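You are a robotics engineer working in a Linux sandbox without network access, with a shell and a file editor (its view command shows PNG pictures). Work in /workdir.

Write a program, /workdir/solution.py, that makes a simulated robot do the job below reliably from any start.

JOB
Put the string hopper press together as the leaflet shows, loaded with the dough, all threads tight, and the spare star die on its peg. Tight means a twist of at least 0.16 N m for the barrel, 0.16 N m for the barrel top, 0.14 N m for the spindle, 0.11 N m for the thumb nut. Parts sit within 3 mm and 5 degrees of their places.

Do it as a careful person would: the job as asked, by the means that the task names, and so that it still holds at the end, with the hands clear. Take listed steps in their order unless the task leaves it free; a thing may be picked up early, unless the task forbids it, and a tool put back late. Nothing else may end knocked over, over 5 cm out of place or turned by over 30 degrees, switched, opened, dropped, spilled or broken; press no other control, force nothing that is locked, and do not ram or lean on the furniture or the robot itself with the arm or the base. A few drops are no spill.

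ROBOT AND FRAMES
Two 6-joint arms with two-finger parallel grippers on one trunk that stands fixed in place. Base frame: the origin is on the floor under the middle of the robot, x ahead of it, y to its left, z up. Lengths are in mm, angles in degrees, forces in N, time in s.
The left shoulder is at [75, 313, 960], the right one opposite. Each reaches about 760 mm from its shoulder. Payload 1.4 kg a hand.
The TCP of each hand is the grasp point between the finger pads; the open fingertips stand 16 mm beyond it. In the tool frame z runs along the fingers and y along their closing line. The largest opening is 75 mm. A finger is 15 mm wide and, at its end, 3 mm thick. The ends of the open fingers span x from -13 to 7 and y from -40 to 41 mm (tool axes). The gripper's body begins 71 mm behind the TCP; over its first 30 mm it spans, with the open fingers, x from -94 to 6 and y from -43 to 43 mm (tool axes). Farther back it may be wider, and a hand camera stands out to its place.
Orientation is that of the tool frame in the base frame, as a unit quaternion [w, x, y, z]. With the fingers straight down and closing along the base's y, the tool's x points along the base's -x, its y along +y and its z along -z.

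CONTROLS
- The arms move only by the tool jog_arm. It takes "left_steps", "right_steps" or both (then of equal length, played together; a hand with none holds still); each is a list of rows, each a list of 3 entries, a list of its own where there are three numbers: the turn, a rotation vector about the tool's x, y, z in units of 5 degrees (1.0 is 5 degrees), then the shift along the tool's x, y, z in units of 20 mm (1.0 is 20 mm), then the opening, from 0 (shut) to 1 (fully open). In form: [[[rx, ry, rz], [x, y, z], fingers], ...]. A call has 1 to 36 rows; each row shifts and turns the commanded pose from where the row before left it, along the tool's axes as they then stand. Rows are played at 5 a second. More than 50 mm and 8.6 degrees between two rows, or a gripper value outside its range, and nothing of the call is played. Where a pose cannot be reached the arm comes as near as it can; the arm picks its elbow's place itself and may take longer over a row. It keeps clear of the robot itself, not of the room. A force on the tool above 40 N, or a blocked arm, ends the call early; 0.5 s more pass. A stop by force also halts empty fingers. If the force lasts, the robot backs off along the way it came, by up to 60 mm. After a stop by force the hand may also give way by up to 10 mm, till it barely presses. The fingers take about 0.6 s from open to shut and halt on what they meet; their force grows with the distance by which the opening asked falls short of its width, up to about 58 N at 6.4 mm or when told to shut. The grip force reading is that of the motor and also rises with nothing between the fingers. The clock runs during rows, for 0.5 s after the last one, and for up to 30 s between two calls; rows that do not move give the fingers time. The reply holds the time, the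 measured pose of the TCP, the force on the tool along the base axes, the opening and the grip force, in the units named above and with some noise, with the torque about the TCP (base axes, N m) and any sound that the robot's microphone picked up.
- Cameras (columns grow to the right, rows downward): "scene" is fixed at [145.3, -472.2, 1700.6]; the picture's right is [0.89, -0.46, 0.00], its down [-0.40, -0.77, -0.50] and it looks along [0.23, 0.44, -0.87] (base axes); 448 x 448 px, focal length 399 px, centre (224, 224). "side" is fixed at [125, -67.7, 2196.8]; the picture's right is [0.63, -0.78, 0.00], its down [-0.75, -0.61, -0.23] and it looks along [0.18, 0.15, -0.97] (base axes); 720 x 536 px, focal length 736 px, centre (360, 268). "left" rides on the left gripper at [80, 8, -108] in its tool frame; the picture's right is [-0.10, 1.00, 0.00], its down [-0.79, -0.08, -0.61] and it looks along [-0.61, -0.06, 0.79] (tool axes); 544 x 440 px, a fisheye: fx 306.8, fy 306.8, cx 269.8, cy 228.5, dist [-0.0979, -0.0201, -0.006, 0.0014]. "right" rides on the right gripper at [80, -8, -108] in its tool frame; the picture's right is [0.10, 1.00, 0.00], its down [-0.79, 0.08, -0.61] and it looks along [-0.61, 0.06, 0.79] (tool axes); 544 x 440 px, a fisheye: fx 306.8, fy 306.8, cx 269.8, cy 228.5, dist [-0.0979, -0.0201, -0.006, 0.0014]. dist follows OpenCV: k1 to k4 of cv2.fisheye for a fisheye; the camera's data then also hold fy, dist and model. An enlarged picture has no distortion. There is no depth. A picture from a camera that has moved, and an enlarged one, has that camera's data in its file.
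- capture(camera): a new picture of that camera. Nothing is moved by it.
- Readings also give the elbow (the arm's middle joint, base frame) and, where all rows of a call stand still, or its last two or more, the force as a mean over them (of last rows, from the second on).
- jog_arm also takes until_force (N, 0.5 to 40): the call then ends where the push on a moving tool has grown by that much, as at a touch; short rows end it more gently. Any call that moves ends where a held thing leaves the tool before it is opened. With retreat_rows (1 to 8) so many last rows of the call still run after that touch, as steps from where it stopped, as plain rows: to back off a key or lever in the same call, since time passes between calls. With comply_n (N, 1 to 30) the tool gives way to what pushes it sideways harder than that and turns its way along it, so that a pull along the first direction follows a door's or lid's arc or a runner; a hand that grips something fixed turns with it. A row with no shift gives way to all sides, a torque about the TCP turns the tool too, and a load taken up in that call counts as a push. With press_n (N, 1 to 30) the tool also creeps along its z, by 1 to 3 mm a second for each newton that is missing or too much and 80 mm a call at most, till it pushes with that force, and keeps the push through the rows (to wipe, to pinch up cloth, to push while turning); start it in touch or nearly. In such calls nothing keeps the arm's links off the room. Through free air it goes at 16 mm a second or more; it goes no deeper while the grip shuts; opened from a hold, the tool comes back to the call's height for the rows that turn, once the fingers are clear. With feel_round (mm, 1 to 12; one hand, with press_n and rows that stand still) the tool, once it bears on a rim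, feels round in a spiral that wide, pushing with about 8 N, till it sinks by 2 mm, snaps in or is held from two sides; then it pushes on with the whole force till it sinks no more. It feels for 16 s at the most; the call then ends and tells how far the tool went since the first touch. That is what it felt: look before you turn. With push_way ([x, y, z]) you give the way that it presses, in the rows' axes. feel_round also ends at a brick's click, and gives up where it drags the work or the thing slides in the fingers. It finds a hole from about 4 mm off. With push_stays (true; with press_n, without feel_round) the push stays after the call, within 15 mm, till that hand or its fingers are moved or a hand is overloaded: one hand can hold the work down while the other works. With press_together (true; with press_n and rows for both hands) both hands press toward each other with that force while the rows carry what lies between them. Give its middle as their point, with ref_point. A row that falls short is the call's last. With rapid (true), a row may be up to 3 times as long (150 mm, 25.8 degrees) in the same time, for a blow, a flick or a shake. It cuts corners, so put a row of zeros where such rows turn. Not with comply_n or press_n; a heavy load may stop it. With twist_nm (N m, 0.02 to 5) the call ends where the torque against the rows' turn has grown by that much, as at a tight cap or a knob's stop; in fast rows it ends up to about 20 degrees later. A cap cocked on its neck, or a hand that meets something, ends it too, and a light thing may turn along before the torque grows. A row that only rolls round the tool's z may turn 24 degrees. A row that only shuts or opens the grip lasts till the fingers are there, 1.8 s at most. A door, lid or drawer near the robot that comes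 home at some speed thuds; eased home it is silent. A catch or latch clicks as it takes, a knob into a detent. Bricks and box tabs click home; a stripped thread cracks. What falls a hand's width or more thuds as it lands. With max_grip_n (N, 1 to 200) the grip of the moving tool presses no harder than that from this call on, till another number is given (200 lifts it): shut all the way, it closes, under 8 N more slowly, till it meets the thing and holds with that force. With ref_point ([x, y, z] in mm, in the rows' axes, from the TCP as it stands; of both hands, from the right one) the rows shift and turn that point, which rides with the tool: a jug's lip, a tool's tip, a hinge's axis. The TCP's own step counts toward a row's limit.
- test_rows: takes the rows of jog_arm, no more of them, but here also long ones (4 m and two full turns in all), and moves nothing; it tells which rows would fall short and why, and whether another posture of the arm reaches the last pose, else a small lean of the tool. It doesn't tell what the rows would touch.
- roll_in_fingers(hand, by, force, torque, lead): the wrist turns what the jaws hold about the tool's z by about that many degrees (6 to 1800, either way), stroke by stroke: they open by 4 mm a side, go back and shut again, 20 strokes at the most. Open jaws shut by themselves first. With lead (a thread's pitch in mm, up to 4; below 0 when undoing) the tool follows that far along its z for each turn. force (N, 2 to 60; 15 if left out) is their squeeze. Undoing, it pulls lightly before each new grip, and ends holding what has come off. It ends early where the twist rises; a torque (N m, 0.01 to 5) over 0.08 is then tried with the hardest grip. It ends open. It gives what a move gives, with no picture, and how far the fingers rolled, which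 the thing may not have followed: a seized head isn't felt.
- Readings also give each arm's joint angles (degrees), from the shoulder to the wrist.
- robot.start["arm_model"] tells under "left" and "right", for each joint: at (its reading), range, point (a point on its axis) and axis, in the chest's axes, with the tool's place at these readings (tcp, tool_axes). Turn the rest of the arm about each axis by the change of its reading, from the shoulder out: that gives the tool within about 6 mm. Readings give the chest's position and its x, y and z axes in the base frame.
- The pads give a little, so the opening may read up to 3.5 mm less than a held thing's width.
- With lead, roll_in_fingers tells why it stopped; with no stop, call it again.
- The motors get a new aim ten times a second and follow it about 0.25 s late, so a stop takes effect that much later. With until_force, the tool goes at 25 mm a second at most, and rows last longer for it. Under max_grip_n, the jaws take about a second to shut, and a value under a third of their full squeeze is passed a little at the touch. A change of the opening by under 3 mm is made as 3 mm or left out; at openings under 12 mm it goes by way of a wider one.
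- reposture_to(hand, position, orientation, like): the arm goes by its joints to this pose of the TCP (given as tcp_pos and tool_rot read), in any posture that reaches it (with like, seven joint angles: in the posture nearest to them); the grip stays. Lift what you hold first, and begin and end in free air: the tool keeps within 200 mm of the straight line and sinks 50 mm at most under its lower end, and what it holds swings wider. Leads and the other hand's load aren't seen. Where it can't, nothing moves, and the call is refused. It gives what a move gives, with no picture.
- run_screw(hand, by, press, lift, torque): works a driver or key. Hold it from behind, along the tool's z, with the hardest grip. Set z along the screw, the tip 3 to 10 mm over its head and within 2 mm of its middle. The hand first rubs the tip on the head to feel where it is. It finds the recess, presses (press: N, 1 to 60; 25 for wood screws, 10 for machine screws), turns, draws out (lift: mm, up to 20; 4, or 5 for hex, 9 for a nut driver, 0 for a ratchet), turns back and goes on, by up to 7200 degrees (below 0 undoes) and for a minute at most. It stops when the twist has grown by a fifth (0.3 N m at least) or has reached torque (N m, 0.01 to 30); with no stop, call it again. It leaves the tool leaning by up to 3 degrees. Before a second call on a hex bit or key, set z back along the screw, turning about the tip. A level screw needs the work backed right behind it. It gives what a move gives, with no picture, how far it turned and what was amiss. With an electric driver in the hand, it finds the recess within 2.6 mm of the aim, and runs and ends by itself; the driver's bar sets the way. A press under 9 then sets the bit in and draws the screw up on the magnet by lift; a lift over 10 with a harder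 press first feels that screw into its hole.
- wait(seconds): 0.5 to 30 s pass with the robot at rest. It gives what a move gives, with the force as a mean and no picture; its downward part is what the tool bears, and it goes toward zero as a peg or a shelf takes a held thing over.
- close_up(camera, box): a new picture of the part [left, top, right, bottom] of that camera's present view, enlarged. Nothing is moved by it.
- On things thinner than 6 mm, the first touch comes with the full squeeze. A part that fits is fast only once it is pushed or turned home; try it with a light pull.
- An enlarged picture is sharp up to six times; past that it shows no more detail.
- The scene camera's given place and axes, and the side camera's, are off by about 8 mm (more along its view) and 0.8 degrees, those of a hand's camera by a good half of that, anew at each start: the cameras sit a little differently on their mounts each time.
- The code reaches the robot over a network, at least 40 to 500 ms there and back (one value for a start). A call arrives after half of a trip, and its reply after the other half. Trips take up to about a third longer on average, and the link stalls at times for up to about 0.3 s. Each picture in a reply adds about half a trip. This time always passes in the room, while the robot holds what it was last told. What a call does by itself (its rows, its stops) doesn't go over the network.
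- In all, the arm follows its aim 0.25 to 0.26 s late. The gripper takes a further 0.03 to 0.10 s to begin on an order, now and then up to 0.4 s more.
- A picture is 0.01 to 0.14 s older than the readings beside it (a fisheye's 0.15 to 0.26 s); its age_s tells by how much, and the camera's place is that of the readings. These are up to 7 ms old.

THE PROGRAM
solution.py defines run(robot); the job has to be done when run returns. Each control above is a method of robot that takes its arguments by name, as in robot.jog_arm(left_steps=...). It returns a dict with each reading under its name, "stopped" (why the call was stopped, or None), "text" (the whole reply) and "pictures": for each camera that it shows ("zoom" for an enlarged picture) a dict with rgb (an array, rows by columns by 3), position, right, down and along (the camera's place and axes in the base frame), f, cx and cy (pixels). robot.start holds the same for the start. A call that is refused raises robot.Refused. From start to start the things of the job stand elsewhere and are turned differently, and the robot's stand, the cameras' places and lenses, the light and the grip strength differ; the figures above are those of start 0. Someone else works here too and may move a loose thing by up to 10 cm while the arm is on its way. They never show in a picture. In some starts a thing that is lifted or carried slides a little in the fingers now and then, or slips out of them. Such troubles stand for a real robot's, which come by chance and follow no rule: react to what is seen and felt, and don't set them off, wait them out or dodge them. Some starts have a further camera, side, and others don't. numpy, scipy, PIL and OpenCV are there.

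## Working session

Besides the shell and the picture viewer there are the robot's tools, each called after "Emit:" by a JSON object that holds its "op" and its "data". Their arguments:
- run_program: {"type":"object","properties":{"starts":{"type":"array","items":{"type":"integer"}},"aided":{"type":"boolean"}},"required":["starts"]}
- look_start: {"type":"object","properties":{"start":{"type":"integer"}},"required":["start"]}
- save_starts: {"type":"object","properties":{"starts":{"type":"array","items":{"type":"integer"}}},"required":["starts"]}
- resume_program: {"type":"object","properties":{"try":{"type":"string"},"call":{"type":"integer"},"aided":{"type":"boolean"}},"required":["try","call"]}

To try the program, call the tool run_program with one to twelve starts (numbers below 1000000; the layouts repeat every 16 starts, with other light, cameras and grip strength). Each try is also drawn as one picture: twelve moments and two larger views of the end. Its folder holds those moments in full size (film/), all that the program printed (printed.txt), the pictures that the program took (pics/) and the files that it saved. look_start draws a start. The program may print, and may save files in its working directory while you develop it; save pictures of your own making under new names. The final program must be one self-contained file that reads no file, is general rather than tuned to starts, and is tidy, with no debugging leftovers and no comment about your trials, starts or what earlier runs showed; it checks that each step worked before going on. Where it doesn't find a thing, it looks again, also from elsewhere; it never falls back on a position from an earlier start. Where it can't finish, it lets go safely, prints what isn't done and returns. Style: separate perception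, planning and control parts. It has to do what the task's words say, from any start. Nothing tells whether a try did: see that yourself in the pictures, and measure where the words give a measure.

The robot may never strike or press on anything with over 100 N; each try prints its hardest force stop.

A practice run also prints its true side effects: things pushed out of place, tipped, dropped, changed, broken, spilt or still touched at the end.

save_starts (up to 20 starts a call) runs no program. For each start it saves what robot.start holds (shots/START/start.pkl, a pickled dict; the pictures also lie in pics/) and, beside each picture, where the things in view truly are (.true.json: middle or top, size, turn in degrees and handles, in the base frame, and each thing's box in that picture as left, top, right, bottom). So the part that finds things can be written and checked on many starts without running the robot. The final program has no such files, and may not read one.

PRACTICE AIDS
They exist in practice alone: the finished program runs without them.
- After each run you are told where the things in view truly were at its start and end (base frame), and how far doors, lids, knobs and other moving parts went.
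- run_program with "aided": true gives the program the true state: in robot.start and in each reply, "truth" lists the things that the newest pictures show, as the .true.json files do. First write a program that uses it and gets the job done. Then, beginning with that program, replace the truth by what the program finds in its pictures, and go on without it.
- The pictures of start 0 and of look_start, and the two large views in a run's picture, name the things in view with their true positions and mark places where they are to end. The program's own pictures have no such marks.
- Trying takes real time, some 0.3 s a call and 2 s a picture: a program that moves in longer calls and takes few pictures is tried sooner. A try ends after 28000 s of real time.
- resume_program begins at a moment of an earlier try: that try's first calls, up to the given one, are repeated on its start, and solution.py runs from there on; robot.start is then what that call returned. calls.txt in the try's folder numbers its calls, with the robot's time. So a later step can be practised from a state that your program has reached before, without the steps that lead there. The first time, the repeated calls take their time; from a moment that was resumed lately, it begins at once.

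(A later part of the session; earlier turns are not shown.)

```bash
cd /workdir; wc -l src/*.py; cat dev/tw.py; for d in runs/092_*; do echo $d; python3 dev/tw.py $d | cut -c1-260; done
```

```text
    25 src/00_head.py
   312 src/10_geometry.py
   214 src/20_models.py
    41 src/25_chain.py
   279 src/30_fit.py
   167 src/32_search.py
   103 src/34_reckon.py
   335 src/36_world.py
   452 src/40_plan.py
   329 src/50_arm.py
   653 src/60_job.py
  2910 total
import sys,re,glob
for d in sys.argv[1:]:
    out=[];tw=[];idle=[]
    for l in open(d+'/dev.log'):
        m=re.search(r' m \[(.*), (.*), (.*)\]',l)
        if 'swing<turn' in l and m:
            mv=re.search(r'mv \[(.*?)\]',l).group(1).split()
            tw.append((float(m.group(3)),float(mv[5])))
        if 'WATCH tighten' in l and 'True' in l:
            name=l.split('WATCH tighten ')[1].split(' est')[0]
            big=[t for t,mv in tw if abs(mv)>25];small=[t for t,mv in tw[-14:] if abs(mv)<25]
            idl=sorted(big)[len(big)//2] if big else 0
            out.append('%s idle %.2f last %s'%(name,idl,' '.join('%.2f'%(t-idl) for t in small[-9:])));tw=[]
    print(d);print(*('   '+o for o in out),sep='\n')
runs/092_start172
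runs/092_start172
   barrel idle 0.10 last 0.16 0.18 0.21 0.25 0.26 0.27 0.29 0.33 0.01
   barrel top idle 0.09 last 0.17 0.17 0.20 0.17 0.21 0.25 0.29 0.30 0.02
   spindle idle 0.08 last 0.21 0.21 0.20 0.25 0.25 0.24 0.31 0.34 0.00
   thumb nut idle 0.05 last 0.07 0.09 0.11 0.21 0.20 0.23 0.31 0.27 -0.02
runs/092_start173
runs/092_start173
   barrel idle 0.08 last 0.21 0.20 0.26 0.25 0.29 0.29 0.28 0.32 -0.04
   barrel top idle 0.10 last 0.16 0.19 0.21 0.23 0.24 0.25 0.30 0.28 -0.04
   spindle idle 0.07 last 0.15 0.22 0.25 0.23 0.29 0.22 0.28 0.29 -0.05
   thumb nut idle 0.07 last 0.12 0.10 0.04 0.19 0.20 0.21 0.30 0.33 -0.04
runs/092_start174
runs/092_start174
   barrel idle 0.08 last 0.20 0.21 0.24 0.24 0.27 0.27 0.30 0.33 0.02
   barrel top idle 0.09 last 0.14 0.15 0.20 0.20 0.25 0.22 0.32 0.30 -0.01
   spindle idle 0.07 last 0.18 0.24 0.20 0.25 0.26 0.26 0.31 0.31 0.00
   thumb nut idle 0.07 last 0.01 0.10 0.17 0.21 0.22 0.25 0.32 0.31 -0.11
runs/092_start175
runs/092_start175
   barrel idle 0.06 last 0.18 0.23 0.26 0.30 0.26 0.31 0.28 0.34 -0.02
   barrel top idle 0.06 last 0.16 0.20 0.19 0.23 0.25 0.26 0.27 0.31 -0.03
   spindle idle 0.08 last 0.24 0.19 0.27 0.29 0.23 0.22 0.35 0.41 0.05
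runs/092_start176
runs/092_start176
   barrel idle 0.08 last 0.17 0.19 0.23 0.21 0.27 0.21 0.28 0.30 -0.07
   barrel top idle 0.07 last 0.16 0.13 0.15 0.18 0.21 0.26 0.27 0.31 -0.09
   spindle idle 0.08 last 0.31 0.21 0.20 0.26 0.23 0.24 0.28 0.33 -0.02
   thumb nut idle 0.06 last 0.16 0.21 0.27 0.29 0.27 0.31 0.27 0.33 0.03
runs/092_start177
runs/092_start177
   barrel idle 0.11 last 0.23 0.23 0.22 0.25 0.24 0.27 0.25 0.58 0.22
   barrel top idle 0.09 last 0.15 0.14 0.24 0.28 0.25 0.25 0.27 0.29 -0.04
   spindle idle 0.06 last 0.21 0.20 0.21 0.23 0.24 0.26 0.28 0.28 -0.01
   thumb nut idle 0.06 last 0.00 0.05 0.17 0.20 0.27 0.21 0.28 0.30 0.00
runs/092_start178
runs/092_start178
   barrel idle 0.09 last 0.18 0.23 0.23 0.23 0.28 0.26 0.25 0.50 0.13
   barrel top idle 0.09 last 0.14 0.13 0.19 0.22 0.24 0.21 0.27 0.31 -0.01
   spindle idle 0.07 last 0.20 0.18 0.20 0.18 0.13 0.17 0.21 0.18 -0.02
   thumb nut idle 0.07 last 0.19 0.22 0.21 0.22 0.30 0.25 0.27 0.32 0.05
runs/092_start179
runs/092_start179
   barrel idle 0.10 last 0.15 0.20 0.23 0.22 0.24 0.24 0.27 0.31 -0.10
   barrel top idle 0.06 last 0.20 0.24 0.24 0.21 0.28 0.25 0.31 0.31 -0.03
   spindle idle 0.06 last 0.21 0.20 0.25 0.25 0.28 0.24 0.24 0.35 -0.02
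   thumb nut idle 0.08 last 0.15 0.12 0.17 0.14 0.23 0.23 0.31 0.25 -0.03
runs/092_start180
runs/092_start180
   barrel idle 0.08 last 0.16 0.24 0.21 0.27 0.32 0.27 0.30 0.37 0.03
   barrel top idle 0.07 last 0.19 0.18 0.21 0.21 0.27 0.27 0.30 0.30 -0.03
   spindle idle 0.07 last 0.19 0.22 0.26 0.25 0.26 0.25 0.28 0.36 0.04
   thumb nut idle 0.08 last 0.11 0.17 0.17 0.19 0.21 0.24 0.27 0.35 0.00
runs/092_start181
runs/092_start181
   barrel idle 0.09 last 0.15 0.19 0.19 0.24 0.27 0.26 0.29 0.31 0.04
   barrel top idle 0.07 last 0.19 0.18 0.19 0.21 0.27 0.27 0.29 0.30 0.03
   spindle idle 0.06 last 0.21 0.19 0.26 0.25 0.26 0.25 0.30 0.27 -0.02
   thumb nut idle 0.05 last 0.20 0.16 0.13 0.17 0.23 0.26 0.29 0.31 -0.01
runs/092_start182
runs/092_start182
   barrel idle 0.07 last 0.13 0.16 0.19 0.21 0.22 0.26 0.28 0.29 -0.04
   barrel top idle 0.09 last 0.20 0.20 0.23 0.28 0.26 0.27 0.29 0.32 -0.03
   spindle idle 0.06 last 0.22 0.21 0.23 0.25 0.28 0.25 0.26 0.36 0.11
   thumb nut idle 0.05 last 0.09 0.15 0.19 0.20 0.26 0.27 0.30 0.33 0.02
runs/092_start183
runs/092_start183
   barrel idle 0.08 last 0.14 0.14 0.21 0.26 0.22 0.26 0.28 0.31 -0.03
   barrel top idle 0.10 last 0.18 0.13 0.17 0.17 0.20 0.23 0.25 0.29 -0.09
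   spindle idle 0.08 last 0.23 0.21 0.28 0.24 0.25 0.23 0.28 0.31 0.01
   thumb nut idle 0.08 last 0.08 0.03 0.19 0.16 0.20 0.27 0.29 0.30 0.04
```

```bash
cd /workdir; cat src/60_job.py
```

```text
# ======================================================================
# Control: the job
# ======================================================================

# Looks at the stand from which an arm learns its errors: distance, turn, tilt and roll.
LESSONS = ((290, 0, 10, 0), (250, 55, 5, 0), (330, 25, 30, 12), (250, -55, 5, 0),
           (330, -25, 30, -12), (220, 0, 20, 0))
# Places to look for parts from: ahead, aside of the stand's first place, and the hand's turn.
SURVEY_SPOTS = ((470, 265, 0), (370, 265, 0), (470, 200, 25), (520, 320, -25), (400, 60, 0))
# The tray on which each part is looked for first.
TRAYS = {kind: "left" if kind in (STAR_DIE, BRASS_DIE, DOUGH, TOP) else "right" for kind in PARTS}
# The loose parts that are in the way of the next one unless they lie in their seats.
UNDERLIES = {BARREL: BRASS_DIE, TOP: PISTON, NUT: HANDLE}
ATTEMPTS = 14
DRAG = 11.0             # about what it takes to slide the stand
SCREW_PUSH = 2.0
LAST_STRETCH = 45.0     # the end of a thread, which is turned in small steps
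FIRM_TWIST = 1.8 * max(kind.tight for kind in PARTS)


class Job:
    """Does the leaflet's steps one by one, and checks each by sight or by feel."""

    def __init__(self, robot):
        self.robot = robot
        chest = pose(robot.start["chest position"])
        reckoner = Reckoner({side: Chain(robot.start["arm_model"][side], chest) for side in SIDES})
        self.arms = {side: Arm(robot, side, reckoner) for side in SIDES}
        self.world = World(reckoner)
        self.middle = 0.0       # the y of the stand as it was found, between the two trays
        self.berth = np.zeros(3)                # where the stand was after it was last slid
        self.parked = set()
        self.working = self.arms[SIDES[0]]      # the arm that has moved last

    # Getting about

    def travel(self, arm, joints):
        """Takes the arm through free air to a posture."""
        if joints is None:
            raise Trouble("a pose is out of reach")
        self.parked.discard(arm)
        self.working = arm
        arm.relax()
        arm.follow(free_path(self.world, arm, joints))

    @staticmethod
    def slide(arm, goal, speed=12.0, whole=True):
        """Takes the hand straight to a pose."""
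        arm.follow(straight_path(arm, goal, whole=whole), speed)

    def park(self, arm):
        yaw = 25 * np.sign(arm.foot[1])
        tip = arm.foot * (1, 1, 0) + 270 * heading(yaw) + UP * (self.world.table + 230)
        if arm not in self.parked:
            self.travel(arm, reach(arm, hand_pose(tip, yaw, 10)))
            self.parked.add(arm)

    def make_room(self, arm):
        """Takes the other arm out of this one's way."""
        for other in self.arms.values():
            if other is not arm:
                self.park(other)

    def nearer_arm(self):
        return min(self.arms.values(), key=lambda arm: norm(arm.foot - self.world.stand[:3, 3]))

    def back_out(self, arm, distance=30.0):
        """Draws the open hand back along its fingers."""
        self.slide(arm, backed(arm.tool, distance), whole=False)

    # Getting to know the table

    def spot_stand(self):
        """Finds the stand roughly, in the pictures at hand or else from new places."""
        world, pictures = self.world, self.robot.start["pictures"]
        frame = world.find_stand(
            *(View(picture) for name, picture in pictures.items() if name not in SIDES),
            *(arm.place_view(View(pictures[side])) for side, arm in self.arms.items()))
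        for arm in self.arms.values():
            if frame is None:
                self.travel(arm, vantage(world, arm, np.array([480, 0, world.table]), 400))
                frame = world.find_stand(arm.look())
                self.park(arm)
        if frame is None:
            raise Trouble("the stand is not to be seen")
        world.reckoner.put_stand(frame)

    def see_press(self, arm, points, doubted=None, slide=4.0):
        """Looks at the press and corrects the hand's pose by it, searching for it if need be."""
        world = self.world
        if arm.held and not arm.feels():
            raise Trouble(f"the {arm.held.name} has slipped out of the fingers")
        view = arm.look(points if not arm.held else np.vstack([points, *arm.load().hulls()]))
        if arm.held and not fit_hold(arm, view, [world.press()]):
            raise Trouble(f"the {arm.held.name} is not to be seen in the hand")
        if world.fix_hand(arm, view, doubted, slide):
            return view
        view = arm.look() if view.dist is None else view
        if world.fix_hand(arm, view, doubted, slide, world.find_stand(view)):
            return view
        raise Trouble("the stand is not to be seen")

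    def learn_arm(self, arm):
        """Looks at the stand from several sides, which shows the arm's and the camera's errors."""
        world, mounted, learnt = self.world, False, 0
        fingers = np.vstack([finger_cut(i, FULL_GAP, side) for i in (0, 1) for side in (-1, 1)])
        arm.asked_gap = FULL_GAP
        self.make_room(arm)
        for distance, *stance in LESSONS:
            with suppress(Trouble):
                plate = apply(world.stand, (PLATE[0], 0, 30))
                self.travel(arm, vantage(world, arm, plate, distance, *stance))
                mounted = mounted or fit_camera_mount(arm, arm.look(apply(arm.tool, 1.2 * fingers)))
                if mounted and not learnt:
                    view = arm.look()
                    world.fix_hand(arm, view, slide=20, guess=world.find_stand(view))
                if mounted:
                    corners = np.vstack(world.press().hulls())
                    self.see_press(arm, corners, slide=8 if learnt > 2 else 20)
                    learnt += 1
        if learnt < 3:
            raise Trouble(f"the {arm.side} arm could not be measured")

    def survey(self, arm, kinds, upset=None):
        """Looks over the table from one place after another till these parts are found.

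        Doubtful sightings are enlarged, as are those of a part that may have fallen over.
        """
        world, side = self.world, np.sign(arm.foot[1])
        arm.asked_gap = FULL_GAP
        for x, y, turn in SURVEY_SPOTS:
            point = np.array([x, self.middle + side * y, world.table])
            joints = vantage(world, arm, point, 370, side * turn, tilt=5, below=24)
            if joints is None:
                continue
            self.travel(arm, joints)
            view = arm.look()
            world.map_bare_table(view)
            world.find_parts(view, upset)
            for kind in kinds:
                if kind in world.loose and (kind is upset or not world.knows(kind)):
                    points = around(apply(world.loose[kind], UP * kind.height / 2),
                                    max(kind.radius, kind.height / 2) + 20)
                    if view.shows(points).all() and arm.frame(points):
                        world.examine(arm.look(points), kind, upset)
            if all(map(world.knows, kinds)):
                return

    def look_before_stand(self, arm):
        """Looks where the table is bare between the stand and the robot."""
        world = self.world
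        self.make_room(arm)
        self.travel(arm, vantage(world, arm, world.stand[:3, 3] - (110, 0, 0), 370, 0, 0, 0, 20))
        world.map_bare_table(arm.look())

    def look_round(self, arm):
        self.look_before_stand(arm)
        self.survey(arm, [kind for kind in PARTS if TRAYS[kind] == arm.side])

    def prepare(self):
        self.persist("to find the stand", self.spot_stand)
        for arm in reversed(self.arms.values()):
            self.persist(f"to measure the {arm.side} arm", self.learn_arm, arm)
        self.middle = self.world.stand[1, 3]
        for arm in self.arms.values():
            self.persist("to find the parts", self.look_round, arm)

    def hover_over_ring(self, arm):
        """Brings the open hand over the stand's ring. Returns its bearing and its tilt."""
        world = self.world
        for _ in range(3):
            tip = apply(world.stand, UP * STAND.grip.height)
            yaws = rate_yaws(arm, tip)
            _, yaw, tilt = min(((*best_yaw(world, arm, tip, yaws, tilt, FULL_GAP, 35), tilt)
                                for tilt in range(10, 50, 5)), key=lambda item: item[0])
            if yaw is None:
                raise Trouble("the stand cannot be reached")
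            self.travel(arm, reach(arm, hand_pose(tip + UP * 30, yaw, tilt)))
            self.see_press(arm, around(tip, 70))
            if norm(apply(world.stand, UP * STAND.grip.height) - tip) < 10:
                return yaw, tilt
        raise Trouble("the stand is not where it was")

    def drag_stand(self):
        """Takes the stand by its ring and slides it over the table."""
        world, arm = self.world, self.nearer_arm()
        arm.asked_gap = FULL_GAP
        self.make_room(arm)
        yaw, tilt = self.hover_over_ring(arm)
        shift = plan_drag(world, self.arms)
        if shift is None:
            return
        # The fingers reach round the ring a little, so that the pull wedges it between them.
        behind = -8 * heading(yaw) * (heading(yaw) @ unit(shift))
        goal = hand_pose(apply(world.stand, UP * STAND.grip.height) + behind, yaw, tilt)
        self.slide(arm, shifted(goal, UP * 6))
        arm.settle(goal, FINGERTIP, across=2, height=1.5)
        if arm.close(STAND.grip):
            grasp = inverse(arm.tool) @ world.stand
            path = straight_path(arm, shifted(arm.tool, shift), 18, whole=False)
            arm.pull(path, DRAG * unit(shift))
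            world.reckoner.put_stand(arm.tool @ grasp)
        arm.set_gap(FULL_GAP)
        self.back_out(arm, 40)
        self.see_press(arm, around(apply(world.stand, UP * 40), 90), slide=8)

    def draw_stand_near(self):
        """Slides the stand toward the robot, where both hands can work on it from above."""
        with suppress(Trouble):
            for _ in range(4):
                if plan_drag(self.world, self.arms) is not None:
                    self.persist("to slide the stand", self.drag_stand)
        self.berth = self.world.stand[:3, 3]

    def has_strayed(self):
        """Whether the stand has been moved away while it can still be taken by its ring."""
        ring = self.world.stand[:3, 3]
        farther = max(norm(ring - arm.foot) - norm(self.berth - arm.foot)
                      for arm in self.arms.values())
        return farther > 30 and BARREL not in self.world.fitted

    def fetch_stand_back(self):
        self.put_back(self.working)
        with suppress(Trouble):
            self.look_before_stand(self.nearer_arm())
        self.draw_stand_near()

    # Taking a part

    def see_part(self, arm, kind, *slides):
        """Finds a loose part exactly, if it lies within one of these distances of where it was."""
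        world, before = self.world, self.world.loose[kind]
        points = np.vstack(Group(kind.shapes, before).hulls())
        for slide in slides:
            view = arm.look(np.vstack([points + slide + 3, points - slide - 3]))
            if world.fix_part(view, kind, slide):
                if norm((world.loose[kind] - before)[:2, 3]) > 25:
                    raise Trouble(f"the {kind.name} is not where it was")
                if has_fallen(world.loose[kind]) != has_fallen(before):
                    raise Trouble(f"the {kind.name} lies the other way up")
                return
        world.rethink(view, kind)
        raise Trouble(f"the {kind.name} is not as it was")

    def locate(self, kind):
        """Searches the table for a part, however it lies, on its own tray first."""
        for arm in sorted(self.arms.values(), key=lambda arm: arm.side != TRAYS[kind]):
            if not self.world.knows(kind):
                self.make_room(arm)
                self.survey(arm, [kind], kind)
        if kind not in self.world.loose:
            self.world.refuted.clear()
            if kind in self.world.homes:
                self.world.suppose_seated(kind)
            raise Trouble(f"the {kind.name} is not to be seen")

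    def take(self, kind, grasp):
        """Picks a part up."""
        world, arm, grip = self.world, grasp.arm, grasp.grip
        hover = hover_height(kind, grip)

        def goal(above=0.0):
            tool = grasp_pose(kind, world.loose[kind], grip, grasp.yaw, grasp.tilt)
            return shifted(tool, UP * above)

        world.tried.append((apply(goal(), FINGERTIP), grasp.yaw))
        self.make_room(arm)
        arm.asked_gap = grip.opening
        self.travel(arm, reach(arm, goal(hover)))
        self.see_part(arm, kind, 10, 40)
        arm.settle(goal(hover), FINGERTIP, across=3, height=8, lean=3)
        world.misses += 1
        self.slide(arm, goal(1.0))
        for _ in range(3):
            arm.settle(goal(), FINGERTIP, across=1.3, height=grip.leeway, rounds=8)
            self.see_part(arm, kind, 3)
            miss = arm.miss(goal(), FINGERTIP)
            if miss[2] < -12:
                raise Trouble(f"the fingers do not get down beside the {kind.name}")
            if norm(miss[:2]) < 2.0 and abs(miss[2]) < grip.leeway + 0.5:
                break
        if not arm.close(grip):
            raise Trouble(f"the fingers did not close on the {kind.name}")
        frame = world.remove(kind)
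        arm.take_hold(kind, frame)
        arm.source = grasp.release or (footing(kind, frame), hand_yaw(arm.tool),
                                       grasp.tilt if has_fallen(frame) else None)
        self.slide(arm, shifted(arm.tool, UP * (35 if kind.holder else 18)), whole=False)

    def put_back(self, arm):
        """Sets the held part down on the table."""
        if not arm.held:
            return
        kind, goal = arm.held, resting_pose(arm, *arm.source)
        rise = UP * min(hover_height(kind, arm.grip), 35)
        if reach(arm, shifted(goal, rise)) is None:
            goal = arm.taken_at
        standing = not has_fallen(goal @ arm.hold)
        self.travel(arm, reach(arm, shifted(goal, rise), margin=1))
        for level in (26, 1) if kind.holder and standing else (6, 1):
            self.slide(arm, shifted(goal, UP * level), speed=6)
            arm.settle(shifted(goal, UP * level), arm.hold[:3, 3], across=0.8, rounds=8)
        if arm.source[2] is None:
            self.world.restore(kind, righted(goal @ arm.hold))
        self.let_go(arm)

    def let_go(self, arm):
        arm.held = None
        arm.set_gap(arm.grip.width + 10)
        self.back_out(arm)

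    # Bringing it to its seat

    def over_seat(self, kind, level):
        """The point over a part's seat at this height from the table."""
        return apply(self.world.stand, (*kind.seat[:2], level))

    def level(self, arm):
        """The height of the held part's underside from the table."""
        return arm.load().position[2] - self.world.table

    def bring(self, arm):
        """Carries the part to some way over its mouth. Returns the hand's bearing there."""
< truncated lines 326-337 >
...seat(kind, kind.mouth + RISE) - point) < 8:
                world.tried.append((point, yaw))
                return yaw
        raise Trouble(f"the {kind.name} cannot be brought to its place")

    def line_up(self, arm, yaw, mouth, above=4.0, falling=False):
        """Holds the part so that sinking, or falling, takes it to a mouth. Tells if it is so."""
        kind = arm.held

        def goal(level):
            way = -UP if falling else arm.sinking(arm.hold[:3, 3])[0]
            return carrying_pose(arm, self.over_seat(kind, mouth) - way * (level - mouth), yaw)

        if abs(self.level(arm) - mouth - above) > 3:
            self.slide(arm, goal(mouth + above + 1))
        for _ in range(5):
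            arm.settle(goal(mouth + above), arm.hold[:3, 3], across=2.5, height=1.8, rounds=6)
            level = max(self.level(arm), mouth + 1)
            arm.settle(goal(level), arm.hold[:3, 3], 0.75 * kind.play, 3, 3, rounds=8)
            self.see_press(arm, around(self.over_seat(kind, mouth), 50), slide=0)
            miss = arm.miss(goal(self.level(arm)), arm.hold[:3, 3])
            if norm(miss[:2]) < kind.play or (self.level(arm) < mouth - 1 and not falling):
                return True
        return False

    def enter(self, arm, yaw, mouth, depth):
        """Lowers the part by some depth into or over a mouth, again and again till it goes."""
        kind = arm.held
        for turn in (0, 0, 4, -4, 8, -8):
            self.line_up(arm, yaw + turn, mouth)
            check(arm.sink(self.level(arm) - mouth + depth + 1.5))
            self.see_press(arm, around(self.over_seat(kind, mouth), 50), slide=0)
            if self.level(arm) < mouth - 0.45 * depth:
                return
            check(arm.sink(-4))
        raise Trouble(f"the {kind.name} does not go in")

    def put_in(self, arm, yaw):
        """Takes the part from over its mouth down to where it is let go or its thread begins."""
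        kind = arm.held
        if kind is BRASS_DIE:
            # The fingers cannot follow it into its recess, so it falls the last little way.
            over_tips = (arm.load().position - apply(arm.tool, FINGERTIP))[2]
            if not self.line_up(arm, yaw, kind.mouth + max(over_tips, 0), 2.5, falling=True):
                raise Trouble(f"the {kind.name} does not come to rest over its recess")
            return
        self.enter(arm, yaw, kind.mouth, min(kind.mouth - kind.release, 6))
        if kind is HANDLE:
            self.enter(arm, yaw, SQUARE_MOUTH, SQUARE_MOUTH - kind.release)
        elif self.level(arm) > kind.release + 2.5:
            point = self.over_seat(kind, kind.release)
            self.slide(arm, carrying_pose(arm, point, hand_yaw(arm.tool)), speed=6)

    def place(self, arm):
        """Puts the held part in, starts its thread if it has one, and lets go."""
        self.put_in(arm, self.bring(arm))
        self.count_in(arm, self.start_thread(arm) if arm.held.pitch else 0.0)
        self.let_go(arm)

    def count_in(self, arm, advance=0.0):
        """Counts the held part as in its seat, or as this far down its thread."""
        kind = arm.held
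        level = kind.release - advance if kind.pitch else kind.seat[2]
        facing = yaw_of(inverse(self.world.stand) @ arm.load().pose)
        self.world.fitted[kind] = upright(*kind.seat[:2], level, facing)

    def confirm(self, arm, kind, turns=(None, 30, -30)):
        """Looks whether a part lies in its seat: from where the hand is, then from other sides."""
        world, point, places = self.world, self.over_seat(kind, kind.release), []
        for turn in turns:
            with suppress(Trouble):
                if turn is not None:
                    self.travel(arm, vantage(world, arm, point, 240, turn, below=6))
                view = self.see_press(arm, around(point, 60), kind)
                place, seated = world.find_in_seat(view, kind)
                if seated:
                    return
                places.append(place)
        if not places:
            raise Trouble("the press is not to be seen")
        world.unseat(kind, next((place for place in places if place is not None), None))
        raise Trouble(f"the {kind.name} is not in its seat")

    def nudge_die(self):
        """Pushes the brass die, which lies askew on the ring, home by closing the hand over it."""
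        world = self.world
        arm, yaw, tilt = plan_nudge(world, self.arms.values(), bearing(world.off_seat(BRASS_DIE)))

        def over_ring(above):
            return hand_pose(self.over_seat(BRASS_DIE, RING_TOP + above + tilt / 15), yaw, tilt)

        self.make_room(arm)
        arm.asked_gap = FULL_GAP
        self.travel(arm, reach(arm, over_ring(30)))
        for above in (8, 2.5, 1.5):
            self.see_press(arm, around(self.over_seat(BRASS_DIE, 60), 70))
            self.slide(arm, over_ring(above))
            arm.settle(over_ring(above), FINGERTIP, across=1, height=0.8, rounds=8)
        arm.set_gap(BRASS_DIE.grip.width - 3, 8)
        arm.set_gap(FULL_GAP)
        self.back_out(arm)
        world.suppose_seated(BRASS_DIE)

    # Threads

    def turn(self, arm, aim, angle, pitch=0.0, push=0.0, **options):
        """Turns the hand about the press's axis, from the pose it aims at, along a thread.

        Returns the new aim and the angle that was turned, which is less after a stop.
        """
        def screwed(by):
            return shifted(turned(aim, UP * by, self.world.stand[:3, 3]), UP * by * pitch / 360)

        angles = np.linspace(0, angle, 2 + int(abs(angle) / 8))
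        if arm.swing([screwed(by) for by in angles], push, **options):
            angle = angle / 2 + wrap(hand_yaw(arm.tool) - hand_yaw(aim) - angle / 2)
        return screwed(angle), angle

    def start_thread(self, arm):
        """Gives the held part its first stroke. Returns how far down that takes it."""
        kind = arm.held
        aim = carrying_pose(arm, self.over_seat(kind, kind.release), hand_yaw(arm.tool))
        stroke = max(stroke_range(self.world, arm, aim)[0], -LONGEST_STROKE)
        angle = self.turn(arm, aim, stroke, kind.pitch, SCREW_PUSH, twist_nm=0.15)[1]
        if not arm.feels() or angle > 0.5 * stroke:
            raise Trouble(f"the {kind.name} does not take its thread")
        arm.relax()
        return -angle * kind.pitch / 360

    def grip_point(self, kind):
        return apply(self.world.stand @ self.world.fitted[kind], UP * kind.twirl.height)

    def see_thread(self, arm, kind):
        view = self.see_press(arm, around(self.grip_point(kind) - UP * 20, 60), kind)
        if not self.world.fix_height(view, kind):
            raise Trouble(f"the {kind.name} is not to be seen on its thread")

    def wind(self, arm, kind, yaw, tilt):
        """Turns the open hand round a part on its thread to a bearing."""
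        tip = self.grip_point(kind) + UP * 3 * (kind is NUT)
        now = hand_yaw(arm.tool), hand_tilt(arm.tool)
        straight = outward(arm, tip)
        change = np.array([wrap(yaw - straight) - wrap(now[0] - straight), tilt - now[1]])
        shares = np.linspace(0, 1, 2 + int(norm(change) / 8))
        check(arm.swing([hand_pose(tip, *(now + share * change)) for share in shares]))

    def grip_anew(self, arm, kind, yaw, tilt, look):
        """Winds the open hand back and grips a part on its thread."""
        arm.relax()
        self.wind(arm, kind, yaw, tilt)
        if look:
            self.see_thread(arm, kind)
        arm.settle(hand_pose(self.grip_point(kind), yaw, tilt), FINGERTIP, across=2.5,
                   height=kind.twirl.leeway + 1, lean=3, rounds=4)
        if not arm.close(kind.twirl):
            raise Trouble(f"the fingers did not close on the {kind.name}")

    def tighten(self, arm, kind, stroke, idle):
        """Turns on in small steps till the twist is firm, or as firm as grip and stand allow.

        idle is what the twist reads in free turning. Tells if the part is tight.
        """
        aim, twists = arm.tool, [0.0]
        while stroke < 0:
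            aim, angle = self.turn(arm, aim, -4 if twists[-1] < 0.06 else -2, kind.pitch)
            stroke -= min(angle, -1)
            twists.append(arm.twist - idle)
            reached = np.convolve(twists, (0.5, 0.5), "valid")
            yielding = len(reached) > 8 and reached[-6:].max() < reached[:-6].max() + 0.02
            if reached[-1] > FIRM_TWIST or (yielding and reached.max() > 1.3 * kind.tight):
                self.turn(arm, aim, 1.5, kind.pitch)
                return True
        return False

    def run_down(self, arm, kind, running, tightening):
        """Turns a part down its thread stroke by stroke, and tightens it.

        Each of the two kinds of stroke has a tilt and two end bearings. The tightening begins
        where the part is nearly home, or where the strokes stall.
        """
        frame, idle, stalls = self.world.fitted[kind], [], 0
        for count in range(60):
            left = (frame[2, 3] - kind.seat[2]) * 360 / kind.pitch - LAST_STRETCH
            loose = left > 10 and stalls < 2
            tilt, low, high = running if loose else tightening
            if not loose:
                high = min(high, (low + high) / 2 + 40)
            self.grip_anew(arm, kind, high, tilt, look=count % 4 == 3)
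            if loose:
                stroke = max(low - high, -left)
                angle = self.turn(arm, arm.tool, stroke, kind.pitch, twist_nm=0.15)[1]
                frame[2, 3] += angle * kind.pitch / 360
                tight, stalls = False, 0 if angle == stroke else stalls + 1
                if not stalls:
                    idle.append(arm.twist)
            else:
                tight, stalls = self.tighten(arm, kind, low - high, np.median(idle or [0.08])), 0
            arm.set_gap(kind.twirl.width + 14)
            if tight:
                frame[2, 3] = kind.seat[2]
                return
        raise Trouble(f"the {kind.name} does not get tight")

    def screw_home(self, kind):
        """Screws a part that has taken its thread home with the nearer arm."""
        world, arm, hover = self.world, self.nearer_arm(), hover_height(kind, kind.twirl)
        running, tightening = (plan_strokes(world, arm, self.grip_point(kind), wanted, hover)
                               for wanted in (180, 60))
        stance = outward(arm, self.grip_point(kind)), running[0]
        self.make_room(arm)
        arm.asked_gap = kind.twirl.opening
        self.travel(arm, reach(arm, backed(hand_pose(self.grip_point(kind), *stance), hover)))
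        self.see_thread(arm, kind)
        self.slide(arm, hand_pose(self.grip_point(kind) + UP * 2, *stance))
        self.run_down(arm, kind, running, tightening)
        self.wind(arm, kind, *stance)
        self.back_out(arm, 20)
        self.confirm(arm, kind)
        if kind is SPINDLE:
            world.fix_square(arm.look(around(self.over_seat(kind, HANDLE.seat[2]), 25)))
        with suppress(Trouble):
            self.back_out(arm, hover - 15)

    # The job as a whole

    def step_back(self, arm):
        """Brings the hand into free air after a mishap. A part that is still held stays so."""
        if arm in self.parked:
            return
        arm.relax()
        if arm.held and not arm.feels():
            if norm((arm.load().position - self.over_seat(arm.held, 0))[:2]) < 15:
                self.count_in(arm)      # it may have fallen in, which the next attempt checks
            arm.held = None
        with suppress(Trouble):
            if arm.held:
                arm.mishaps += 1
                rise = np.clip(arm.held.mouth + 10 - self.level(arm), 5, 50)
                self.slide(arm, shifted(arm.tool, UP * rise), whole=False)
            else:
                arm.set_gap(max(arm.asked_gap, arm.gap + 10))
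                self.back_out(arm)

    def persist(self, aim, step, *arguments):
        """Does a step, and after a mishap does it again."""
        for attempt in range(1, ATTEMPTS + 1):
            try:
                return step(*arguments)
            except (Trouble, self.robot.Refused, *MISREADINGS) as trouble:
                print(f"Attempt {attempt} {aim} failed: {trouble}.")
                self.step_back(self.working)
        raise Trouble(f"it was not possible {aim}")

    def get_hold_of(self, kind):
        """Returns the arm that holds a part. One that lies badly is first set down anew."""
        world = self.world
        for _ in range(5):
            if self.working.held:
                return self.working
            if kind not in world.loose:
                self.locate(kind)
            grasp = plan_taking(world, self.arms.values(), kind)
            if grasp is None:
                world.refute(kind)
                raise Trouble(f"the {kind.name} is out of reach where it seems to be")
            self.take(kind, grasp)
            if grasp.release:
                self.put_back(grasp.arm)
        raise Trouble(f"the {kind.name} does not stay upright")

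    def fit(self, kind):
        """Fits one part, going on from wherever a mishap has left it.

        If it has twice failed to go in, it is set down and the part under it is checked again.
        """
        world, under = self.world, UNDERLIES.get(kind)
        if self.working.held and self.working.mishaps > 1:
            self.put_back(self.working)
            if under in world.fitted:
                self.confirm(self.working, under, (0, 30, -30))
        if under and under not in world.fitted:
            self.fit(under)
        if self.has_strayed():
            self.fetch_stand_back()
        if kind is BRASS_DIE and kind in world.loose and norm(world.off_seat(kind)) < 12:
            self.nudge_die()
        placed = kind in world.fitted
        if not placed:
            self.place(self.get_hold_of(kind))
        if placed or not kind.pitch:
            self.confirm(self.working, kind)
        if kind.pitch:
            self.screw_home(kind)

    def withdraw(self):
        """Sets down what is still held, and takes the hands clear."""
        for arm in (self.working, *self.arms.values()):
            with suppress(Trouble):
                self.persist("to set a part down", self.put_back, arm)
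            with suppress(Trouble):
                self.persist("to take a hand clear", self.park, arm)


def run(robot):
    """Does the job, or as much of it as can be done."""
    job, open_parts = Job(robot), list(PARTS)
    try:
        job.prepare()
        job.draw_stand_near()
        while open_parts:
            job.world.tried.clear()
            job.persist(f"to fit the {open_parts[0].name}", job.fit, open_parts[0])
            del open_parts[0]
        print("The press is together, and the star die is on its peg.")
    except Trouble as trouble:
        print(f"Stopped: {trouble}. Not done:", ", ".join(kind.name for kind in open_parts))
    job.withdraw()
```

```bash
cd /workdir; grep -n "WATCH tighten" runs/092_start178/dev.log | cut -c1-200; n=$(grep -n "WATCH tighten spindle" runs/092_start178/dev.log | tail -1 | cut -d: -f1); sed -n "$((n-32)),$((n+6))p" runs/092_start178/dev.log | cut -c1-250
```

```text
369:[297] WATCH tighten barrel est z 70.2 off [-0. -0.] z 71 yaw 50 tilt 0 stand [389.  63.] 75 False
415:[342] WATCH tighten barrel est z 70.2 off [-0. -0.] z 70 yaw -73 tilt 0 stand [389.  63.] 75 True
693:[500] WATCH tighten barrel top est z 142.2 off [-0. -0.] z 142 yaw 75 tilt 0 stand [389.  63.] 75 True
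824:[609] WATCH tighten spindle est z 162.4 off [-0. -0.] z 162 yaw -77 tilt 0 stand [389.  63.] 75 True
1141:[846] WATCH tighten thumb nut est z 242.1 off [ 1. -0.] z 242 yaw -148 tilt 0 stand [389.  63.] 75 False
1166:[862] WATCH tighten thumb nut est z 242.1 off [-0. -0.] z 242 yaw -164 tilt 0 stand [389.  63.] 75 True
[580] l relax<grip_anew t972 tip [379.   72.5 943.3] lag [0.01 0.03 0.03 0.09 0.09 0.03] mv [-0.01 -0.03 -0.03 -0.09 -0.09 -0.03] b [ 0. -0.  0.  0.  0. -0.] gap 37.6 0.1 f [0.5 0.3 0.3] m [-0.05, 0.0, -0.01]
[581] l swing<wind t977 tip [376.9  69.7 946.2] lag [-0.12  0.4  -0.13  0.3   0.44  0.73] mv [ -2.34   0.23  -0.9    0.33  21.53 167.3 ] b [ 0. -0.  0.  0.  0. -0.] gap 37.6 0.0 f [ 0.4 -0.5  0.5] m [-0.07, 0.01, -0.04]
[582] fit fix_hand sup 0.88 d [ 0.15  0.01  0.36 -0.   -0.01  0.01] sd [0.21 0.21 0.21 0.06 0.06 0.2 ]
[582] fit fix_height sup 0.77 d [-0.02 -0.12 -0.27 -0.06 -0.12  0.  ] sd [0.17 0.19 0.25 0.17 0.15 0.01]
[582] WATCH see_thread spindle est z 163.2 off [-0. -0.] z 163 yaw 63 tilt 0 stand [389.  63.] 75 
[583] l settle<grip_anew t978 tip [378.7  70.2 945.7] lag [-0.01 -0.08  0.08 -0.29  0.52 -0.  ] mv [ 0.01  0.08 -0.08 -0.21  0.48  0.  ] b [ 0. -0.  0.  0.  0. -0.] gap 37.6 0.0 f [-0.9  0.3 -1.3] m [-0.02, 0.02, -0.01]
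[584] l relax<settle t979 tip [378.2  69.3 945.9] lag [-0.11  0.03  0.01  0.02  0.07 -0.03] mv [ 0.11 -0.03 -0.01 -0.02 -0.07  0.03] b [ 0. -0.  0.  0.  0. -0.] gap 37.6 0.0 f [ 2.9 -3.   1.2] m [0.01, 0.01, -0.01]
[585] l set_gap<close t981 tip [378.4  70.  945.7] lag [-0.01  0.02 -0.01 -0.02  0.08 -0.  ] mv [-0.1   0.02  0.02  0.03 -0.01 -0.03] b [ 0. -0.  0.  0.  0. -0.] gap 22.9 45.1 f [ 0.  -0.4  0.4] m [-0.08, -0.09, 0.0]
[586] l swing<turn t986 tip [377.4  70.3 945.3] lag [-0.06  0.    0.09  0.29 -0.38 -0.91] mv [  1.87  -0.4    0.94  -8.76 -13.52 -97.58] b [ 0. -0.  0.  0.  0. -0.] gap 22.9 44.7 f [-0.6  0.1  0.2] m [0.12, -0.05, 0.12]
[587] l set_gap<run_down t987 tip [377.7  70.5 945.4] lag [ 0.04  0.01  0.11  0.27 -0.19 -0.5 ] mv [-0.1  -0.   -0.01  0.02 -0.19 -0.41] b [ 0. -0.  0.  0.  0. -0.] gap 37.8 0.1 f [ 0.5 -0.4  0.2] m [0.0, -0.08, 0.1]
[588] l relax<grip_anew t988 tip [377.8  70.5 945.3] lag [ 0.   -0.01 -0.01  0.03 -0.01  0.  ] mv [-0.    0.01  0.01 -0.03  0.01 -0.  ] b [ 0. -0.  0.  0.  0. -0.] gap 37.8 0.1 f [-0.8 -1.   0.3] m [0.03, 0.0, 0.0]
[589] l swing<wind t991 tip [376.4  71.3 944.3] lag [-0.26  0.29 -0.24  0.06  0.39  0.46] mv [-1.25  0.13 -0.02  2.04  9.72 53.61] b [ 0. -0.  0.  0.  0. -0.] gap 37.8 0.0 f [-3.7  2.1 -2.1] m [-0.07, 0.0, -0.08]
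[590] l set_gap<close t992 tip [377.   71.3 944.3] lag [-0.28  0.29 -0.24  0.15  0.22  0.18] mv [ 0.02 -0.01  0.01 -0.09  0.17  0.28] b [ 0. -0.  0.  0.  0. -0.] gap 22.7 53.5 f [-3.4  1.6 -0.2] m [0.03, -0.07, -0.02]
[591] l swing<turn t993 tip [376.5  70.1 944.8] lag [-0.02 -0.09  0.25 -0.45 -0.2  -0.79] mv [ 0.15 -0.04 -0.03 -0.38 -0.71 -3.49] b [ 0. -0.  0.  0.  0. -0.] gap 22.7 53.7 f [-1.3  0.3 -0.4] m [0.17, -0.06, 0.06]
[592] l swing<turn t994 tip [376.8  70.5 945. ] lag [ 0.05 -0.11  0.33 -0.48 -0.14 -0.71] mv [ 0.04 -0.02 -0.01 -0.39 -0.61 -4.09] b [ 0. -0.  0.  0.  0. -0.] gap 22.7 53.4 f [ 2.9 -2.5  1.2] m [0.15, 0.06, 0.11]
[593] l swing<turn t996 tip [376.2  70.1 944.7] lag [-0.05 -0.14  0.32 -0.52 -0.1  -0.79] mv [ 0.19 -0.    0.08 -0.32 -0.65 -3.8 ] b [ 0. -0.  0.  0.  0. -0.] gap 22.7 53.7 f [ 0.7 -1.2  2. ] m [0.13, -0.08, 0.07]
[594] l swing<turn t997 tip [376.3  70.1 944.8] lag [-0.01 -0.16  0.39 -0.55 -0.1  -0.97] mv [ 0.07 -0.01 -0.   -0.28 -0.63 -3.69] b [ 0. -0.  0.  0.  0. -0.] gap 22.7 53.6 f [ 5.  -4.1  4.6] m [0.25, 0.05, 0.11]
[595] l swing<turn t998 tip [376.1  70.3 944.7] lag [-0.04 -0.06  0.23 -0.43 -0.15 -1.01] mv [ 0.12 -0.12  0.21 -0.38 -0.6  -3.82] b [ 0. -0.  0.  0.  0. -0.] gap 22.7 52.8 f [ 4.  -3.4  3.1] m [0.29, 0.07, 0.07]
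[596] l swing<turn t999 tip [376.1  70.4 944.7] lag [-0.08 -0.1   0.3  -0.48 -0.25 -1.08] mv [ 0.14  0.02 -0.02 -0.16 -0.56 -3.79] b [ 0. -0.  0.  0.  0. -0.] gap 22.7 53.8 f [-1.1  0.2 -0.1] m [0.11, 0.07, 0.11]
[597] l swing<turn t1000 tip [376.5  70.8 944.7] lag [ 0.   -0.13  0.35 -0.45 -0.2  -1.03] mv [ 0.01  0.01 -0.01 -0.18 -0.72 -3.89] b [ 0. -0.  0.  0.  0. -0.] gap 22.7 53.2 f [ 1.8 -1.5  1.6] m [0.08, -0.05, 0.18]
[598] l swing<turn t1001 tip [376.3  70.4 944.7] lag [-0.12 -0.11  0.31 -0.33 -0.24 -1.43] mv [ 0.14 -0.01  0.02 -0.09 -0.2  -1.53] b [ 0. -0.  0.  0.  0. -0.] gap 22.7 53.5 f [ 0.  -0.5  0.1] m [0.07, 0.05, 0.17]
[599] l swing<turn t1002 tip [376.4  70.8 944.6] lag [-0.06 -0.13  0.33 -0.35 -0.17 -1.29] mv [-0.02  0.01 -0.   -0.03 -0.41 -2.06] b [ 0. -0.  0.  0.  0. -0.] gap 22.7 53.4 f [-2.1  0.2 -0. ] m [0.09, 0.0, 0.2]
[600] l swing<turn t1004 tip [376.5  70.9 944.6] lag [-0.04 -0.16  0.37 -0.38 -0.21 -1.58] mv [ 0.03  0.01 -0.02 -0.   -0.31 -1.63] b [ 0. -0.  0.  0.  0. -0.] gap 22.7 53.0 f [-2.2  1.   0.2] m [0.08, 0.02, 0.2]
[601] l swing<turn t1005 tip [376.5  70.8 944.6] lag [-0.09 -0.15  0.37 -0.34 -0.33 -1.71] mv [ 0.1  -0.01  0.01 -0.07 -0.23 -1.79] b [ 0. -0.  0.  0.  0. -0.] gap 22.7 53.1 f [ 0.2 -0.8 -0.1] m [0.04, 0.05, 0.27]
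[602] l swing<turn t1006 tip [376.5  70.7 944.6] lag [-0.08 -0.16  0.39 -0.35 -0.33 -1.93] mv [ 0.04  0.   -0.   -0.01 -0.35 -1.71] b [ 0. -0.  0.  0.  0. -0.] gap 22.7 53.5 f [ 1.  -1.6  0.2] m [0.07, 0.05, 0.25]
[603] l swing<turn t1007 tip [376.3  70.8 944.6] lag [-0.06 -0.15  0.38 -0.36 -0.26 -1.97] mv [ 0.02 -0.01  0.02  0.01 -0.41 -1.88] b [ 0. -0.  0.  0.  0. -0.] gap 22.7 53.9 f [ 0.4 -1.3  0.4] m [0.13, 0.06, 0.27]
[604] l swing<turn t1008 tip [376.7  70.9 944.6] lag [-0.05 -0.16  0.37 -0.27 -0.27 -1.87] mv [ 0.03  0.    0.02 -0.07 -0.34 -2.02] b [ 0. -0.  0.  0.  0. -0.] gap 22.7 53.2 f [-0.8  0.   0.4] m [0.07, -0.03, 0.25]
[605] l swing<turn t1010 tip [376.8  70.7 944.6] lag [-0.06 -0.17  0.39 -0.23 -0.25 -1.8 ] mv [ 0.06  0.01 -0.01 -0.01 -0.37 -2.  ] b [ 0. -0.  0.  0.  0. -0.] gap 22.4 52.7 f [ 1.1 -1.3  0.7] m [-0.03, -0.1, 0.2]
[606] l swing<turn t1011 tip [376.7  70.7 944.7] lag [-0.07 -0.16  0.42 -0.27 -0.17 -1.64] mv [ 0.05 -0.01 -0.02  0.07 -0.43 -2.08] b [ 0. -0.  0.  0.  0. -0.] gap 22.4 52.4 f [ 2.9 -2.6  1.4] m [0.05, 0.02, 0.24]
[607] l swing<turn t1012 tip [376.7  70.6 944.6] lag [-0.1  -0.17  0.42 -0.23 -0.27 -1.95] mv [ 0.07  0.01  0.    0.01 -0.25 -1.61] b [ 0. -0.  0.  0.  0. -0.] gap 22.4 51.6 f [ 2.  -2.3  1.2] m [0.02, -0.01, 0.28]
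[608] l swing<turn t1013 tip [376.8  70.6 944.6] lag [-0.06 -0.17  0.41 -0.17 -0.2  -2.08] mv [ 0.01 -0.01  0.01  0.01 -0.4  -1.8 ] b [ 0. -0.  0.  0.  0. -0.] gap 22.4 51.6 f [ 2.  -2.3  2.4] m [0.06, -0.05, 0.25]
[609] l swing<turn t1014 tip [378.   71.9 944.5] lag [ 0.03 -0.2   0.41 -0.27  0.46 -0.02] mv [-0.18  0.04 -0.01 -0.04  0.1   0.15] b [ 0. -0.  0.  0.  0. -0.] gap 22.4 52.0 f [ 4.6 -3.7  3.2] m [0.08, 0.08, 0.05]
[609] WATCH tighten spindle est z 162.4 off [-0. -0.] z 162 yaw -77 tilt 0 stand [389.  63.] 75 True
[610] l set_gap<run_down t1016 tip [377.8  71.8 944.4] lag [ 0.01 -0.16  0.36 -0.24  0.46 -0.03] mv [ 0.02 -0.03  0.05 -0.02 -0.01  0.01] b [ 0. -0.  0.  0.  0. -0.] gap 38.5 0.0 f [ 4.8 -3.3  3. ] m [0.03, 0.07, -0.01]
[611] l swing<wind t1017 tip [378.1  70.7 944.7] lag [-0.16  0.12  0.19 -0.3   0.52  0.51] mv [-0.14  0.21 -0.36  0.03  1.3   7.72] b [ 0. -0.  0.  0.  0. -0.] gap 38.5 0.0 f [-6.6  4.1 -3.3] m [-0.05, -0.01, -0.04]
[612] l follow<slide t1019 tip [375.1  71.9 960.7] lag [-0.14 -0.67 -0.92  0.8   0.    0.01] mv [ 0.08 -0.14 -3.46  3.91 -0.01 -0.08] b [ 0. -0.  0.  0.  0. -0.] gap 38.5 0.2 f [-1.4  0.7 -3.7] m [-0.09, -0.03, 0.01]
[613] fit fix_hand sup 0.89 d [-0.11 -0.25  1.02  0.04 -0.01 -0.05] sd [0.08 0.07 0.14 0.03 0.03 0.09]
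[613] fit find_in_seat sup 0.80 d [-0.12  0.18  0.29  0.04 -0.12 -0.  ] sd [0.56 0.39 0.55 0.38 0.55 0.01]
[613] WATCH confirm spindle est z 162.0 off [-0. -0.] z 162 yaw -77 tilt 0 stand [389.  63.] 75 
```

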